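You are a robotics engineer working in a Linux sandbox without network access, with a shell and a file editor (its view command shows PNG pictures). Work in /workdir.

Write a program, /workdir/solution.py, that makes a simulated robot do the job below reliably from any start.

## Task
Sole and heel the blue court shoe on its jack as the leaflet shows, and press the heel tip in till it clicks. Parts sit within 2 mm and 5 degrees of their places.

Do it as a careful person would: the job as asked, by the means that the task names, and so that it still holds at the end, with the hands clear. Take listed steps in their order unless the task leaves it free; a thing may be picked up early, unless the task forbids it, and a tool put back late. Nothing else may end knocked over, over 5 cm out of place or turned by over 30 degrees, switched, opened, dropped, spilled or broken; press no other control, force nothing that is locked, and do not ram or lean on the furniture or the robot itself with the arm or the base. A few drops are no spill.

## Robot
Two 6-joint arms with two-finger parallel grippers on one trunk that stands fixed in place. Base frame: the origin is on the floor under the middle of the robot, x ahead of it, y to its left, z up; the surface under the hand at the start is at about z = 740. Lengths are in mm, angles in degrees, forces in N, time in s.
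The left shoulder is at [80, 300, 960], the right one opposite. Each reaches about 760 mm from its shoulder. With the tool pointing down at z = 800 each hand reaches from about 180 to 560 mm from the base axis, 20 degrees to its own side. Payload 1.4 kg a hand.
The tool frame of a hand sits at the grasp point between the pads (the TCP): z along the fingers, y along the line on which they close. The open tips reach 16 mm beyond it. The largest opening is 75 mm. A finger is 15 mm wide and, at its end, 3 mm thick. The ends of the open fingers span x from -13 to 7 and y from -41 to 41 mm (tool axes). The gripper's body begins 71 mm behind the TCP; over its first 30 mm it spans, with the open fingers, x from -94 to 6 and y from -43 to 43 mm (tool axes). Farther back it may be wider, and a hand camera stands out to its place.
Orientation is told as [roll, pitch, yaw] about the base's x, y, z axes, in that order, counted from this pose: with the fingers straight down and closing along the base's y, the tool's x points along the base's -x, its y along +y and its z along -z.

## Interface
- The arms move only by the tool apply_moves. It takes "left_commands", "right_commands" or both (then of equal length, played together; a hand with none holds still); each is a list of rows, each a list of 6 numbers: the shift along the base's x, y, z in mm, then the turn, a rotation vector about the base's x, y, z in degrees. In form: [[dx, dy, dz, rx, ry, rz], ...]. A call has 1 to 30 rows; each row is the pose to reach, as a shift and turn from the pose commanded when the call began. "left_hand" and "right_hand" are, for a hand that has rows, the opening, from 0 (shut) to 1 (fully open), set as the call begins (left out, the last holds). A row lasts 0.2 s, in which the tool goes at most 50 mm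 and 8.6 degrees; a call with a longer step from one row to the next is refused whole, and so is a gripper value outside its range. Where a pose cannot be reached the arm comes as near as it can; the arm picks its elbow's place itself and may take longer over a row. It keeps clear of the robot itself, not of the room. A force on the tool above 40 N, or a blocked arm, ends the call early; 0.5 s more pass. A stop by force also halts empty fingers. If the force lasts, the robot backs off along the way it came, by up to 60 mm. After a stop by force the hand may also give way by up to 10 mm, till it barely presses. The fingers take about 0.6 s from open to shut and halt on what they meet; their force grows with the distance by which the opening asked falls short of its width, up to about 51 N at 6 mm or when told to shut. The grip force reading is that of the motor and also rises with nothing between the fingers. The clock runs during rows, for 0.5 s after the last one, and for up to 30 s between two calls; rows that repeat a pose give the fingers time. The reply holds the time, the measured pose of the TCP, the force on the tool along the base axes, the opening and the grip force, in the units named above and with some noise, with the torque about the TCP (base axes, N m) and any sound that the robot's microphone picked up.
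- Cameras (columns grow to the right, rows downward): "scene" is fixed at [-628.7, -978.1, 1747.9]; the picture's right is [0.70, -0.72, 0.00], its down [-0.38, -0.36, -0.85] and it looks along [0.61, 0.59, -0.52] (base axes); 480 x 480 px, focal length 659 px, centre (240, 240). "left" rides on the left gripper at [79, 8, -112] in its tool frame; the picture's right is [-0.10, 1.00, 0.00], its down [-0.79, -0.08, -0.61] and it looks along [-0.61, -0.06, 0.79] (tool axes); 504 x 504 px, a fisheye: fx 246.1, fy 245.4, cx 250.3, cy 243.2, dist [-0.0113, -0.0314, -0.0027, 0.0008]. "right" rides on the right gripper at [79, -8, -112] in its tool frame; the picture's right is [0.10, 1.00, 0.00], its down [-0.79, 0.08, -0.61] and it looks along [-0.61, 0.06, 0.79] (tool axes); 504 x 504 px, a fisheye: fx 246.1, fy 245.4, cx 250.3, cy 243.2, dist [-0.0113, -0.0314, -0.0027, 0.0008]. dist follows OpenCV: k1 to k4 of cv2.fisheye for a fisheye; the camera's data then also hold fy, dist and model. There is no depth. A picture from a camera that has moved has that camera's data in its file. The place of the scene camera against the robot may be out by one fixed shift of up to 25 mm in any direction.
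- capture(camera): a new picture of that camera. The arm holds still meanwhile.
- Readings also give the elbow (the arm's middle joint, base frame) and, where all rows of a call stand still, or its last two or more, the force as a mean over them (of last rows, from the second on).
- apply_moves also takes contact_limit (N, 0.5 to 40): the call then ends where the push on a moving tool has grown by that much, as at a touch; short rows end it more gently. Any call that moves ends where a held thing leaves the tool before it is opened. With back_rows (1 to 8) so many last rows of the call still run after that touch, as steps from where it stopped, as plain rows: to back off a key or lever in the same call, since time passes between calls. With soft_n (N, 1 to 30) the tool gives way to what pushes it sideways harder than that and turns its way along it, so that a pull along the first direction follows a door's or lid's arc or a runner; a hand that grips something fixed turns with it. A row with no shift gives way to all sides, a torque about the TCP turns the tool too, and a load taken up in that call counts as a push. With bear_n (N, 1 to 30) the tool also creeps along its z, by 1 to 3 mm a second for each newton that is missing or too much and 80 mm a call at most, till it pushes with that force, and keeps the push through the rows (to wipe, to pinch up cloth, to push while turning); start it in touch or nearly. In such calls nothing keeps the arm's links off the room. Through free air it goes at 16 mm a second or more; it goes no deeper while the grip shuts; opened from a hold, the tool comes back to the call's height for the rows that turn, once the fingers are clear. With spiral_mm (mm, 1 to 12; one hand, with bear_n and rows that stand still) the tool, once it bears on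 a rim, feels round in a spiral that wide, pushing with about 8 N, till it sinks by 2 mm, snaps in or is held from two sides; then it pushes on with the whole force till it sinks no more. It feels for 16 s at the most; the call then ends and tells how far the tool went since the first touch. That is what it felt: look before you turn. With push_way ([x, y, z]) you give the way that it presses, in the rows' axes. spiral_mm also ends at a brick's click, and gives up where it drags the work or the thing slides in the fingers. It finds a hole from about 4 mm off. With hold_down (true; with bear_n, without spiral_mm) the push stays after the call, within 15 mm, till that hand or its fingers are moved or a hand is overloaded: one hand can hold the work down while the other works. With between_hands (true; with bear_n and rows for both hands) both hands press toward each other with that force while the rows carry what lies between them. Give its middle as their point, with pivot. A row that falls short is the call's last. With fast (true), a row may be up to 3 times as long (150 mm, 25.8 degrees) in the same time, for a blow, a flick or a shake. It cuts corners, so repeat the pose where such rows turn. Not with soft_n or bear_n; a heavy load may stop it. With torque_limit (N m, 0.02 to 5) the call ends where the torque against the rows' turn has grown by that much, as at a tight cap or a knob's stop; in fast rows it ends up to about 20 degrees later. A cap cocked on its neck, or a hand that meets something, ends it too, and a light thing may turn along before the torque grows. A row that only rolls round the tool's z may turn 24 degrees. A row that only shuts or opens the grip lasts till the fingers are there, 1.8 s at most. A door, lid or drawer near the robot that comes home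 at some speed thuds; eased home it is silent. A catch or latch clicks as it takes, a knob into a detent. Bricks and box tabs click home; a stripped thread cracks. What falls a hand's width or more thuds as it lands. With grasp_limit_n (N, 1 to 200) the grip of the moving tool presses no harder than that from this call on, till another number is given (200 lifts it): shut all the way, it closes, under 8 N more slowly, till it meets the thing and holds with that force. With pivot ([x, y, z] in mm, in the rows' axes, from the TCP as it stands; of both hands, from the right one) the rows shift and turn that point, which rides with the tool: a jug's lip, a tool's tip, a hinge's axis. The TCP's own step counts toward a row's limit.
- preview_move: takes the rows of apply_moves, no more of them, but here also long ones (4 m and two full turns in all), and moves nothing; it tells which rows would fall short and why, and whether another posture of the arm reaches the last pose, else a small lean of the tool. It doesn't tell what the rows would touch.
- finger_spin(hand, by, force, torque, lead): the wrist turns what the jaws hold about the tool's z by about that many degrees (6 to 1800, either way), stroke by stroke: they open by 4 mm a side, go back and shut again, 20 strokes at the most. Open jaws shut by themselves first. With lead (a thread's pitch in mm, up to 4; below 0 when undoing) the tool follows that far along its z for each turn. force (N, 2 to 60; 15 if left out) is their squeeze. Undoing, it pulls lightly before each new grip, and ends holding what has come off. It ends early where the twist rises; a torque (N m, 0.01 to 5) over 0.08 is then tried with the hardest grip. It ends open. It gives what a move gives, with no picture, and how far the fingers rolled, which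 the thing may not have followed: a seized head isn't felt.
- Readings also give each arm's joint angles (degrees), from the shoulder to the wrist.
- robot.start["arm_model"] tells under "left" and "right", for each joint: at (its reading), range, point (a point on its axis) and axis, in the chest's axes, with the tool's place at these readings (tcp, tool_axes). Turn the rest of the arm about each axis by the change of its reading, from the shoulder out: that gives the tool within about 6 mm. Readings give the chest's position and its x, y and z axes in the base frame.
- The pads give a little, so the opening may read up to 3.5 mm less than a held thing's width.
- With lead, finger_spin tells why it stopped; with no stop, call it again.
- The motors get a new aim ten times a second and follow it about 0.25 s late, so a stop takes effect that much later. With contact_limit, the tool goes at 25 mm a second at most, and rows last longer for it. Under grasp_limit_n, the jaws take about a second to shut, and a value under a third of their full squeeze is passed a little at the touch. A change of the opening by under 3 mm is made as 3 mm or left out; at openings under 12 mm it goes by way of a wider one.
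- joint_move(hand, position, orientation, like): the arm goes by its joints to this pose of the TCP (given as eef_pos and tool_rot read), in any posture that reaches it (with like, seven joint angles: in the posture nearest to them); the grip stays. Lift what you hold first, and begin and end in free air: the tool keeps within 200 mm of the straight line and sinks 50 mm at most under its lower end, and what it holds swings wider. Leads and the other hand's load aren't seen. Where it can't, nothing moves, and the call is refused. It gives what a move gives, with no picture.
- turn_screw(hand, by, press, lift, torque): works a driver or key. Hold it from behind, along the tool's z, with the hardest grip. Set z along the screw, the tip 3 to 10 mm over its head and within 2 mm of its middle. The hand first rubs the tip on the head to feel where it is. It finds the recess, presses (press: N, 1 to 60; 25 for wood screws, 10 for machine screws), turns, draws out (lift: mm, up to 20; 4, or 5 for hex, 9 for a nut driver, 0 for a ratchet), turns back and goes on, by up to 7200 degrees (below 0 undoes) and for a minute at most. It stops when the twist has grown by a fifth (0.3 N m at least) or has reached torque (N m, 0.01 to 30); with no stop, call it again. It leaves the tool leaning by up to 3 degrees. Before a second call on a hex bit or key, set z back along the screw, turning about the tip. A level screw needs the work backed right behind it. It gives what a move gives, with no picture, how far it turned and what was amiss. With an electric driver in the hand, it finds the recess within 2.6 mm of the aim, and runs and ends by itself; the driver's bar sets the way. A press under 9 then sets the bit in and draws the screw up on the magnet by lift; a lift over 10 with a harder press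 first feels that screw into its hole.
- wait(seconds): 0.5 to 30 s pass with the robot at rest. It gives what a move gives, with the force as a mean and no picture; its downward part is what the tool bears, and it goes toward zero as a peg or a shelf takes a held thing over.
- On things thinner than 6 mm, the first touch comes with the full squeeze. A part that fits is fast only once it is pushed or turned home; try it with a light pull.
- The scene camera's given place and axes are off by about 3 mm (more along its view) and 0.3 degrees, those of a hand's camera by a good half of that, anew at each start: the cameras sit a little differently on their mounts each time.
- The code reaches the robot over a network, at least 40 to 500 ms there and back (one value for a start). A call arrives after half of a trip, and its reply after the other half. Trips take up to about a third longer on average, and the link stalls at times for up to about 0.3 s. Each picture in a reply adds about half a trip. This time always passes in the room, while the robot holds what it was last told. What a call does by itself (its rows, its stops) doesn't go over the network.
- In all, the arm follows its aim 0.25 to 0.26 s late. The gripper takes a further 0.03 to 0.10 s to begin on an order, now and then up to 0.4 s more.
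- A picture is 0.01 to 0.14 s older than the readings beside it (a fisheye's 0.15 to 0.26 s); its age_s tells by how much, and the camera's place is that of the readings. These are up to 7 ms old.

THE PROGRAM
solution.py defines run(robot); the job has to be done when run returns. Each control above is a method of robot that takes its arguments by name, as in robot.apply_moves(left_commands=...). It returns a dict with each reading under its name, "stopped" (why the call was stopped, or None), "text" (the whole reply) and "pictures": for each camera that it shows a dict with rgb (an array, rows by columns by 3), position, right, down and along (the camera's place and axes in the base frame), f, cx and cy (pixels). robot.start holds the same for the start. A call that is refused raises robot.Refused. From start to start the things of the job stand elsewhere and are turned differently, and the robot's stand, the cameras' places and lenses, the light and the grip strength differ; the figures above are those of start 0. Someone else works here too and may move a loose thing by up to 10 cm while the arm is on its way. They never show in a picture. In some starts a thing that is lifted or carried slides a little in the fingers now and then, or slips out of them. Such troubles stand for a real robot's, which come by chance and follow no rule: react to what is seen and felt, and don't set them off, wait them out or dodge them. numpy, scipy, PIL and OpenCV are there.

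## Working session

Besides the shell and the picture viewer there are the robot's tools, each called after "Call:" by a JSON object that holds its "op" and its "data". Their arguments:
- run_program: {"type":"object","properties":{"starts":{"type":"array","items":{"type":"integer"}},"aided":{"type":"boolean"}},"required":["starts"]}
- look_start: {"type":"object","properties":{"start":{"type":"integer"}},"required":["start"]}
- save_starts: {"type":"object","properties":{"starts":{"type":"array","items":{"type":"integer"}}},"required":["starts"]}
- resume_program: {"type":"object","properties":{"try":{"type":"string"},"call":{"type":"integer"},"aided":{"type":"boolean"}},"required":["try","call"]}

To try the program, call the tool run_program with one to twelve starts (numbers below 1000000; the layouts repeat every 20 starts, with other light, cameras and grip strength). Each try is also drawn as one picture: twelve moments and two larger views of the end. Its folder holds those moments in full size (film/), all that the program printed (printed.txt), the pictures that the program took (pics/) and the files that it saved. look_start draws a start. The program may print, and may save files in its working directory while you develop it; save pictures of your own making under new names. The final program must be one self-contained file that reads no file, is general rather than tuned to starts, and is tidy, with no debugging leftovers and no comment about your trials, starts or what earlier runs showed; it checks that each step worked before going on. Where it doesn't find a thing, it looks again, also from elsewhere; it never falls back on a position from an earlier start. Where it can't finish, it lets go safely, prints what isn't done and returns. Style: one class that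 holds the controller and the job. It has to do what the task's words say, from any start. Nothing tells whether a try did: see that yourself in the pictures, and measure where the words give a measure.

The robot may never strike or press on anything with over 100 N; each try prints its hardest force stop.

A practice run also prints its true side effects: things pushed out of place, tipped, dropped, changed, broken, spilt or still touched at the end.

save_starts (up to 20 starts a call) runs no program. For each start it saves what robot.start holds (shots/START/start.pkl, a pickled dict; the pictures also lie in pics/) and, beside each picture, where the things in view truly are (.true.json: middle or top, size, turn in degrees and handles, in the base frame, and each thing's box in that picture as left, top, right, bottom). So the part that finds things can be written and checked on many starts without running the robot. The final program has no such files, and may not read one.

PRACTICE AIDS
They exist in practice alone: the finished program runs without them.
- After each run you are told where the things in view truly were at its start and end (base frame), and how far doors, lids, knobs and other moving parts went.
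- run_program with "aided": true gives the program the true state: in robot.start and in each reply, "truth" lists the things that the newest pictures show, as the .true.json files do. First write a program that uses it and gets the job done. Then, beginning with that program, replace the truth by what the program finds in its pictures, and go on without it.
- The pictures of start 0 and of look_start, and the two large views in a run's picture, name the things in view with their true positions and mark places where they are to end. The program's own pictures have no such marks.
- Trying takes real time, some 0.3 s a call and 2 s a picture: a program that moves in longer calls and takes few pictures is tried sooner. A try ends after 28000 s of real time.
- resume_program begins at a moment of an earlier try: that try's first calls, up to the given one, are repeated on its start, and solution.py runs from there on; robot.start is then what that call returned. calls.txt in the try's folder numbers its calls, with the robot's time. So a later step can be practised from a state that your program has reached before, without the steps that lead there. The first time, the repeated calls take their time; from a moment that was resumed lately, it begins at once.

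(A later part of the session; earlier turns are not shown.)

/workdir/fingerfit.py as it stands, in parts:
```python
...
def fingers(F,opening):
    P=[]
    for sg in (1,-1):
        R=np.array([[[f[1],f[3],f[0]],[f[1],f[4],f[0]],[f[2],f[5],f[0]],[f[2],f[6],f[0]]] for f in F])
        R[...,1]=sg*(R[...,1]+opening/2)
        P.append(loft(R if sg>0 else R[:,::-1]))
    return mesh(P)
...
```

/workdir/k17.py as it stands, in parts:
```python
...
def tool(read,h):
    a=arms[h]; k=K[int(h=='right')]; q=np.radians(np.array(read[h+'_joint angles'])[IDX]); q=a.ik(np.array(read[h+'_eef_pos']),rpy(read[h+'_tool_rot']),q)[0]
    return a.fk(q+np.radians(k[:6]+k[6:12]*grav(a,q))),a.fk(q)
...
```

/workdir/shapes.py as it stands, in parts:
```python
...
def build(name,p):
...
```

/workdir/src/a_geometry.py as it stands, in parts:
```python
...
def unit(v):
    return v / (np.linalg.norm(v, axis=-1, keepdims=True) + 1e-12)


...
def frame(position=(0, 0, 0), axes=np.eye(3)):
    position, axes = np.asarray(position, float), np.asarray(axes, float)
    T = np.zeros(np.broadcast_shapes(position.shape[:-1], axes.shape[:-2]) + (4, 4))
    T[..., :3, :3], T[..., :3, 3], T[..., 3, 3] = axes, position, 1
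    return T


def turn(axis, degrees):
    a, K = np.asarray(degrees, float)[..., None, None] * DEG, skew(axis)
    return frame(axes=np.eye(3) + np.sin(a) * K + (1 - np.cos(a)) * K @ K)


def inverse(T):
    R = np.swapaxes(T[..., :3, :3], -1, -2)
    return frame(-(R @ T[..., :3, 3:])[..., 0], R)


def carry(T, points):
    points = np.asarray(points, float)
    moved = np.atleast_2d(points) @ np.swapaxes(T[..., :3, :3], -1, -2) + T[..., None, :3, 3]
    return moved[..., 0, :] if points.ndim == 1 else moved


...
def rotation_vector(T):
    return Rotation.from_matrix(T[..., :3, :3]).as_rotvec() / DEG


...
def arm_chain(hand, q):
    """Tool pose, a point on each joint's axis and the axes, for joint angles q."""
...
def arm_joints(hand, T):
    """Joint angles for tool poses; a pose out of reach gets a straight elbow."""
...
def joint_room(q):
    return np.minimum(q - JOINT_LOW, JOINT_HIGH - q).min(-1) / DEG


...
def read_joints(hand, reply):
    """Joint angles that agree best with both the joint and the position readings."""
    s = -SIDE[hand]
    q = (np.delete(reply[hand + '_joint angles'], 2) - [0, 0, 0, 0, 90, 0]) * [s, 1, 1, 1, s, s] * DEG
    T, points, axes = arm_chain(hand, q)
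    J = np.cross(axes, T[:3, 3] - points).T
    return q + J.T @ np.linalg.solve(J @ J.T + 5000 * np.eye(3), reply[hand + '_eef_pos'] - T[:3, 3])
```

```bash
cd /workdir; cat > src/d_space.py <<'E'


# ---------------------------------------------------------------- room taken up by the things and the hands

TABLE = 740
SEAT_HEIGHT = 843
BOXES = {  # x, y and z ranges in each thing's frame; for BENT things z counts from the arch
    'shoe': [(-214, -95, -43, 46, -150, 2.5), (-95, 28, -33, 31, -120, 2.5), (-7, 7, -5, 5, 0, 42), (-185, -93, -6, 6, 0, 11)],
    'shank': [(-118, 13, -13, 12, 0, 2.5)],
    'cork': [(-198, -128, -27, 31, 39.5, 42)],
    'sole': [(-211, -95, -40, 43, 2.5, 6.5), (-95, 27, -32, 29, 2.5, 6.5)],
    'tread': [(-203, -130, -28, 32, 46, 49.5)],
    'heel': [(-30, 26, -28, 28, 6.5, 14), (-26, 22, -23, 23, 14, 24), (-22, 18, -19, 19, 24, 38.3)],
    'plate': [(-18, 17, -17.5, 17.5, 38.3, 41.3)],
    'tip': [(-18, 17, -17.5, 17.5, 41.8, 49.6), (-2, 2, -2, 2, 30, 42)],
    'holder': [(-12, 12, -12, 12, 20, 41.8)],
    'board': [(-120, 120, -78, 78, -20, 0)],
    'rest': [(-120, 120, -70, 70, -20, 0)],
    'leaflet': [(0, 150, -700, 700, -50, 315), (-25, 150, 270, 700, -50, 315), (-25, 150, -700, -270, -50, 315)],
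    'bench': [(-900, 900, -900, 900, -99, 0), (-400, 400, 340, 900, 0, 45), (-400, 400, -900, -430, 0, 35)],
    'anything': [(-220, 220, -380, 380, -200, 0)]}
BENT = ('shoe', 'shank', 'sole')
FINGER = np.array([[-58, 7.2, -67.9, 3.2, 25.7, 20, 4.2], [-11.4, 6, -29.6, .7, 7.6, 7, .8], [15.3, 6.2, -5.4, 0, 2.7, 2.6, -.1]])
CAMERA = {hand: frame([79, 7.65 * s, -112.3], np.array([[-.0975 * s, .9952, 0], [-.7872, -.0771 * s, -.6118],
                                                        [-.6089, -.0597 * s, .791]]).T) for hand, s in SIDE.items()}


def box_distance(name, T, points):
    p = carry(inverse(T), points.reshape(-1, 3))
    if name in BENT:
        p[:, 2] -= arch(p[:, 0])
    nearest = np.full(len(p), np.inf)
    for box in np.reshape(BOXES[name], (-1, 3, 2)):
        d = np.maximum(box[:, 0] - p, p - box[:, 1])
        nearest = np.minimum(nearest, np.linalg.norm(np.maximum(d, 0), axis=1) + np.minimum(d.max(1), 0))
    return nearest.reshape(points.shape[:-1])


def finger_rings(opening, side):
    z, near, far, *y = FINGER.T
    rings = np.stack([np.c_[x, side * (w + opening / 2), z] for x, w in zip((near, near, far, far), y)], 1)
    return rings if side > 0 else rings[:, ::-1]


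def finger_balls(opening):
    """Centres and radii of small balls along the edges of both fingers."""
    rings = np.concatenate([finger_rings(opening, side)[:, [k for k in range(4)]] for side in (1, -1)], 1)
    edge = np.concatenate([np.linspace(rings[0], rings[1], 3)[:-1], np.linspace(rings[1], rings[2], 3)]).reshape(-1, 3)
    return np.c_[edge, np.zeros(len(edge))]


def hand_balls(hand):
    body = [(x, y, -80, 23) for x in (-72, -44, -16) for y in (-42, 0, 42)]
    return np.array(body + [(-44, 0, -125, 36), (86, 8.5 * SIDE[hand], -121.5, 18), (20, 0, -121, 9), (50, 0, -121, 9)], float)


def arm_balls(hand, q, riding):
    """Balls (centres, radii) that fill the arm at joint angles q, with those that ride on the tool."""
    T, points, _ = arm_chain(hand, q)
    forearm = [points[..., 2, :] + t * (points[..., 3, :] - points[..., 2, :]) for t in (0, .3, .55, .8, 1)]
    centres = np.concatenate([carry(T, riding[:, :3]), np.stack(forearm + [points[..., 4, :]], -2)], -2)
    return centres, np.r_[riding[:, 3], 55, 50, 45, 45, 45, 42]
E
cat > src/b_shapes.py <<'E'


ARCH = (-126.7, -31.7, 39.5)


def arch(x):
    return np.interp(x, ARCH[:2], [ARCH[2], 0.])
E
cat > src/e_class.py <<'E'


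class Trouble(Exception):
    """A step that could not be done."""


class Cobbler:
    def __init__(self, robot):
        self.robot, self.reply = robot, robot.start
        self.random = np.random.default_rng(0)
        self.q = {hand: read_joints(hand, robot.start) for hand in SIDE}
        self.aim = dict(self.q)
        self.opening = dict.fromkeys(SIDE, 75.)
        self.fixtures = {'bench': frame([450, 0, TABLE]), 'anything': frame([430, 0, 900]),
                         'leaflet': frame([490, 0, TABLE]) @ turn(Y, 31)}
        self.things = {}

    def obstacles(self):
        return {**self.fixtures, **self.things}

    def true_joints(self, hand, q=None):
        return self.q[hand] if q is None else q

    def riding(self, hand):
        return np.r_[finger_balls(self.opening[hand]), hand_balls(hand)]

    def clearance(self, hand, q, riding=None, skip=(), alone=False):
        """The least distance between the arm and anything else, for each row of true joint angles."""
        centres, radii = arm_balls(hand, q, self.riding(hand) if riding is None else riding)
        d = centres[..., 0] - 130
        for name, T in self.obstacles().items():
            if name not in skip:
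                d = np.minimum(d, box_distance(name, T, centres))
        if not alone:
            d = np.minimum(d, self.distance_to_arm(OTHER[hand], centres) - 12)
        return (d - radii).min(-1)

    def distance_to_arm(self, hand, points):
        centres, radii = arm_balls(hand, self.true_joints(hand), self.riding(hand))
        squares = (points ** 2).sum(-1)[..., None] - 2 * points @ centres.T + (centres ** 2).sum(-1)
        return (np.sqrt(np.maximum(squares, 0)) - radii).min(-1)

    def route(self, hand, start, goal, margin):
        """Corners of a path in true joint angles that keeps clear of everything."""
        margin = min(margin, self.clearance(hand, np.array([start, goal])).min() - 2)
        if self.clearance(hand, np.linspace(start, goal, 30)).min() > margin:
            return [goal]
        for scatter in (.15, .25, .4, .5):
            via = (start + (goal - start) * self.random.uniform(0, 1, (500, 1))
                   + self.random.normal(size=(500, 6)) * scatter * [.5, 1, 1, 1, 1, 1] - [0, scatter, 0, 0, 0, 0])
            via = via[joint_room(via) > 3]
            via = via[self.clearance(hand, via) > margin + 5]
            for corner in via[np.argsort(np.linalg.norm(via - start, axis=1) + np.linalg.norm(via - goal, axis=1))][:150]:
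                if self.clearance(hand, np.r_[np.linspace(start, corner, 20), np.linspace(corner, goal, 20)]).min() > margin:
                    return [corner, goal]
        raise Trouble('no free way for the %s hand' % hand)

    def send(self, hand, aims, opening=None, **options):
        """Command the arm through these joint angles."""
        corners, aims = [self.aim[hand]] + list(aims), []
        for a, b in zip(corners, corners[1:]):
            T = arm_chain(hand, np.linspace(a, b, 9))[0]
            steps = max(np.linalg.norm(np.diff(T[:, :3, 3], axis=0), axis=1).max() / 42,
                        np.linalg.norm(rotation_vector(T[1:] @ inverse(T[:-1])), axis=1).max() / 7.5)
            aims += list(np.linspace(a, b, int(8 * steps) + 2)[1:])
        if opening is not None:
            options[hand + '_hand'] = opening / 75
        for i in range(0, len(aims), 30):
            T0, T = arm_chain(hand, self.aim[hand])[0], arm_chain(hand, np.array(aims[i:i + 30]))[0]
            options[hand + '_commands'] = np.c_[T[:, :3, 3] - T0[:3, 3], rotation_vector(T @ inverse(T0))].tolist()
            self.aim[hand] = aims[i:i + 30][-1]
            self.note(self.robot.apply_moves(**options))

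    def note(self, reply):
        self.reply = reply
        for hand in SIDE:
            self.q[hand] = read_joints(hand, reply)
            self.opening[hand] = reply[hand + '_opening']

    def travel(self, hand, goal, margin=20):
        corners = self.route(hand, self.true_joints(hand), goal, margin)
        self.send(hand, corners + [goal])

    def viewpoint(self, hand, target, way, distance, margin=25, skip=()):
        """True joint angles from which the hand's camera sees the target along about this way."""
        n, draw = 12000, self.random.uniform
        T = turn(Z, draw(-110, 110, n)) @ turn(Y, draw(-75, 25, n)) @ turn(X, draw(-35, 35, n)) @ DOWN
        up, aside, far = draw(-.05, .55, n), draw(-.35, .35, n), distance * draw(.8, 1.7, n)
        ray = (T[:, :3, :3] @ unit(np.c_[-np.tan(up), aside, np.ones(n)])[..., None])[..., 0]
        eye = target - ray * far[:, None]
        T[:, :3, 3] = eye - carry(T, CAMERA[hand][:3, 3])
        q = arm_joints(hand, T)
        cost = ((np.arccos(np.clip(ray @ unit(np.asarray(way, float)), -1, 1)) / (14 * DEG)) ** 2 + (5 * np.log(far / distance)) ** 2
                + ((up - .22) / .3) ** 2 + (aside / .3) ** 2 + np.abs(q - self.q[hand]).sum(1) * .5)
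        best = np.argsort(np.where(joint_room(q) > 4, cost, np.inf))[:min(900, (joint_room(q) > 4).sum())]
        for batch in np.array_split(best, 6):
            sight = target - ray[batch, None] * np.linspace(35, far[batch] - 20, 8).T[..., None]
            free = self.distance_to_arm(OTHER[hand], sight) > 8
            for name, pose in self.obstacles().items():
                if name != 'anything' and name not in skip:
                    free &= box_distance(name, pose, sight) > 2
            good = batch[free.all(1) & (self.clearance(hand, q[batch]) > margin)]
            if len(good):
                return q[good[0]]
        return None

    def park(self, hand):
        self.travel(hand, arm_joints(hand, frame([330, 300 * SIDE[hand], 980]) @ turn(Y, -15) @ DOWN))
E
cat > build.py <<'E'
import glob
open('/workdir/cobbler.py','w').write(''.join(open(f).read() for f in sorted(glob.glob('/workdir/src/[a-z]_*.py'))))
E
cat > harness.py <<'E'
"""dev only: logging proxy, fake robot, log loading"""
import os; os.environ['OMP_NUM_THREADS']='1'; os.environ['OPENBLAS_NUM_THREADS']='1'
import pickle,sys,time,glob,numpy as np,cv2
np.set_printoptions(suppress=True,precision=2,linewidth=200)
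def pack(o):
    if 'pictures' not in o or not o['pictures']: return o
    return {**o,'pictures':{k:{**p,'rgb':cv2.imencode('.png',p['rgb'],[cv2.IMWRITE_PNG_COMPRESSION,1])[1]} for k,p in o['pictures'].items()}}
def unpack(o):
    if 'pictures' not in o or not o['pictures']: return o
    return {**o,'pictures':{k:{**p,'rgb':cv2.imdecode(p['rgb'],1)} for k,p in o['pictures'].items()}}
class Logged:
    def __init__(s,r):
        s.r=r; s.start=r.start; s.Refused=r.Refused; s.f=open('log.pk','wb'); s.n=0; s.tag=''; s.put('start',{},r.start)
    def put(s,n,k,o): pickle.dump((n,k,pack(o),s.tag),s.f); s.f.flush()
    def __getattr__(s,n):
        def f(**k):
            o=getattr(s.r,n)(**k); s.n+=1; s.put(n,k,o); return o
        return f
def load(run):
    f=open(glob.glob(f'/workdir/runs/{run}/log.pk')[0],'rb'); L=[]
    while True:
        try: n,k,o,t=pickle.load(f)
        except EOFError: return L
        L.append((n,k,unpack(o),t))
class Fake:
    """ideal kinematic robot that checks rows"""
    class Refused(Exception): pass
    def __init__(s,n):
        import cobbler as c; s.c=c; s.start=pickle.load(open(f'/workdir/shots/{n}/start.pkl','rb')); s.o=dict(s.start); s.clock=0
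        s.T={h:c.arm_chain(h,c.read_joints(h,s.start))[0] for h in c.SIDE}
        import json; s.truth=[t for k in ('scene','left','right') for t in json.load(open(f'/workdir/shots/{n}/pics/000_{k}.true.json'))['things']]; s.start['truth']=s.truth
    def apply_moves(s,**k):
        c=s.c; s.o=dict(s.o,pictures={})
        for h in c.SIDE:
            if h+'_commands' not in k: continue
            r=np.array(k[h+'_commands']); assert 1<=len(r)<=30; s.clock+=.2*len(r)+.7
            T=c.frame(s.T[h][:3,3]+r[:,:3],c.Rotation.from_rotvec(r[:,3:],degrees=True).as_matrix()@s.T[h][:3,:3]); A=np.r_[[s.T[h]],T]
            assert np.linalg.norm(np.diff(A[:,:3,3],axis=0),axis=1).max()<50 and np.linalg.norm(c.rotation_vector(A[1:]@c.inverse(A[:-1])),axis=1).max()<8.6
            s.T[h]=T[-1]; q=c.arm_joints(h,T); assert c.joint_room(q).min()>-2,q/c.DEG; g=-c.SIDE[h]
            s.o[h+'_eef_pos']=T[-1,:3,3]; s.o[h+'_joint angles']=np.insert(q[-1]/c.DEG*[g,1,1,1,g,g]+[0,0,0,0,90,0],2,0)
            if h+'_hand' in k: s.o[h+'_opening']=75*k[h+'_hand']
        s.o['clock']=s.clock; return s.o
    def wait(s,seconds): s.clock+=seconds; return s.o
    def capture(s,camera): s.clock+=1; return {'pictures':{camera:s.start['pictures'][camera]},'truth':s.truth}
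E
cat > solution.py <<'E'
import sys; sys.path.insert(0,'/workdir')
from harness import *
from cobbler import *
def run(robot):
    r=Logged(robot); c=Cobbler(r); truth={}
    def learn(o):
        for t in o.get('truth',[]): truth[t['name']]=t
    learn(r.start)
    def look(h,T,way,d,tag,m=32):
        q=c.viewpoint(h,np.array(T,float),way,d,m)
        if q is None: print('no view',tag); return
        c.travel(h,q,30); r.tag=tag; learn(r.capture(camera=h))
    look('left',[450,50,850],[.45,-.3,-1],300,'over'); c.park('left'); look('right',[450,0,850],[.45,.3,-1],300,'over')
    s=truth['white strap']['centre']; S=np.array([round((s[0]-10-25)/50)*50+25,s[1]+326,SEAT_HEIGHT]) if 'unsoled court shoe' not in truth else np.r_[truth['unsoled court shoe']['centre'][:2],SEAT_HEIGHT]
    del c.fixtures['anything']; c.things['shoe']=frame(S+[90.7,0,0]); c.fixtures['bench']=frame([S[0],S[1],TABLE]); c.fixtures['leaflet']=frame([S[0]+122,S[1],TABLE])@turn(Y,31)
    c.fixtures['rest']=frame([S[0],S[1]+190,805]); c.fixtures['board']=frame([S[0],S[1]-170,782])
    look('right',S+[0,0,20],[.3,1,-1],220,'shoe'); look('right',S+[30,0,20],[.8,.2,-1],190,'shoe')
    look('right',S+[0,-190,-90],[.3,0,-1],260,'board'); look('right',S+[-50,-230,-90],[.4,-.4,-1],200,'board'); look('right',S+[60,-220,-90],[.4,.3,-1],200,'board')
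    t=truth['heel tip']['centre']
    for w in ([1,0,-1],[0,1,-1],[0,-1,-1],[.2,0,-1]): look('right',t,w,140,'tip',24)
    if os.getcwd()[-2:] in ('t0','12','17'):
        h='right'; T0=frame([440,-160,940])@turn(Y,-25)@DOWN; q0=arm_joints(h,T0); c.travel(h,q0)
        rng=np.random.default_rng(0); B=np.array([.5,2.6,1.6,1,1.2,1.2])*DEG; C=np.array([.3,1.3,.8,.6,.6,.6])*DEG
        for mode in ('direct','step','ramp','dither','fastdither','vertical'):
            for i in range(12):
                T=frame(rng.uniform(-2,2,3))@T0; q=arm_joints(h,T); r.tag=(mode,q,T)
                c.send(h,{'direct':[q],'step':[q-B,q-B,q,q],'ramp':[q-B*k for k in (1,1,.7,.45,.25,.1,0)],
                   'dither':[q+C*k for k in (-1.3,-1.3,1.1,1.1,-.95,-.95,.8,.8,-.65,-.65,.5,.5,0)],
                   'fastdither':[q+C*k for k in (-1.3,1.3,-1.2,1.2,-1.1,1.1,-1,.9,-.8,.7,-.5,0)],
                   'vertical':[arm_joints(h,frame([0,0,z])@T) for z in (14,14,10,6,3,0)]}[mode])
    r.tag=''; c.park('right')
    look('left',S+[0,0,20],[.3,-1,-1],220,'shoe'); look('left',S+[30,0,20],[.8,-.2,-1],190,'shoe')
    look('left',S+[0,170,-60],[.3,0,-1],240,'rest'); look('left',S+[20,170,-60],[.4,-.7,-1],190,'rest')
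E
python3 build.py; cat > fake.py <<'E'
import sys,os; sys.path.insert(0,'/workdir'); from harness import *
import solution; os.chdir('/tmp')
for n in sys.argv[1:]:
    t=time.time(); r=Fake(n); solution.run(r); print(n,'clock %.0f cpu %.1f'%(r.clock,time.time()-t))
E
python3 fake.py $(seq 0 19)
```

```text
no view tip
0 clock 50 cpu 0.9
no view tip
no view tip
no view tip
1 clock 41 cpu 0.9
no view tip
2 clock 54 cpu 0.9
no view tip
3 clock 51 cpu 0.9
4 clock 65 cpu 1.0
no view tip
no view tip
no view tip
5 clock 41 cpu 0.9
6 clock 65 cpu 1.1
7 clock 59 cpu 1.0
no view tip
8 clock 51 cpu 0.9
no view tip
9 clock 50 cpu 0.9
no view tip
10 clock 49 cpu 1.0
no view tip
no view tip
11 clock 46 cpu 0.9
12 clock 60 cpu 1.0
no view tip
13 clock 51 cpu 1.0
no view tip
no view tip
14 clock 47 cpu 1.0
15 clock 60 cpu 0.9
no view tip
16 clock 52 cpu 1.2
17 clock 57 cpu 1.0
18 clock 68 cpu 1.1
no view tip
19 clock 51 cpu 1.0
```

```bash
cd /workdir; sed -i "s/c.viewpoint(h,np.array(T,float),way,d,m)/c.viewpoint(h,np.array(T,float),way,d,m,('board','rest'))/" solution.py; python3 fake.py $(seq 0 19) | grep -c no
```

```text
12
Traceback (most recent call last):
  File "/workdir/fake.py", line 4, in <module>
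    t=time.time(); r=Fake(n); solution.run(r); print(n,'clock %.0f cpu %.1f'%(r.clock,time.time()-t))
                              ~~~~~~~~~~~~^^^
  File "/workdir/solution.py", line 20, in run
    for w in ([1,0,-1],[0,1,-1],[0,-1,-1],[.2,0,-1]): look('right',t,w,140,'tip',24)
                                                      ~~~~^^^^^^^^^^^^^^^^^^^^^^^^^^
  File "/workdir/solution.py", line 12, in look
    c.travel(h,q,30); r.tag=tag; learn(r.capture(camera=h))
    ~~~~~~~~^^^^^^^^
  File "/workdir/cobbler.py", line 281, in travel
    corners = self.route(hand, self.true_joints(hand), goal, margin)
  File "/workdir/cobbler.py", line 256, in route
    raise Trouble('no free way for the %s hand' % hand)
cobbler.Trouble: no free way for the right hand
```

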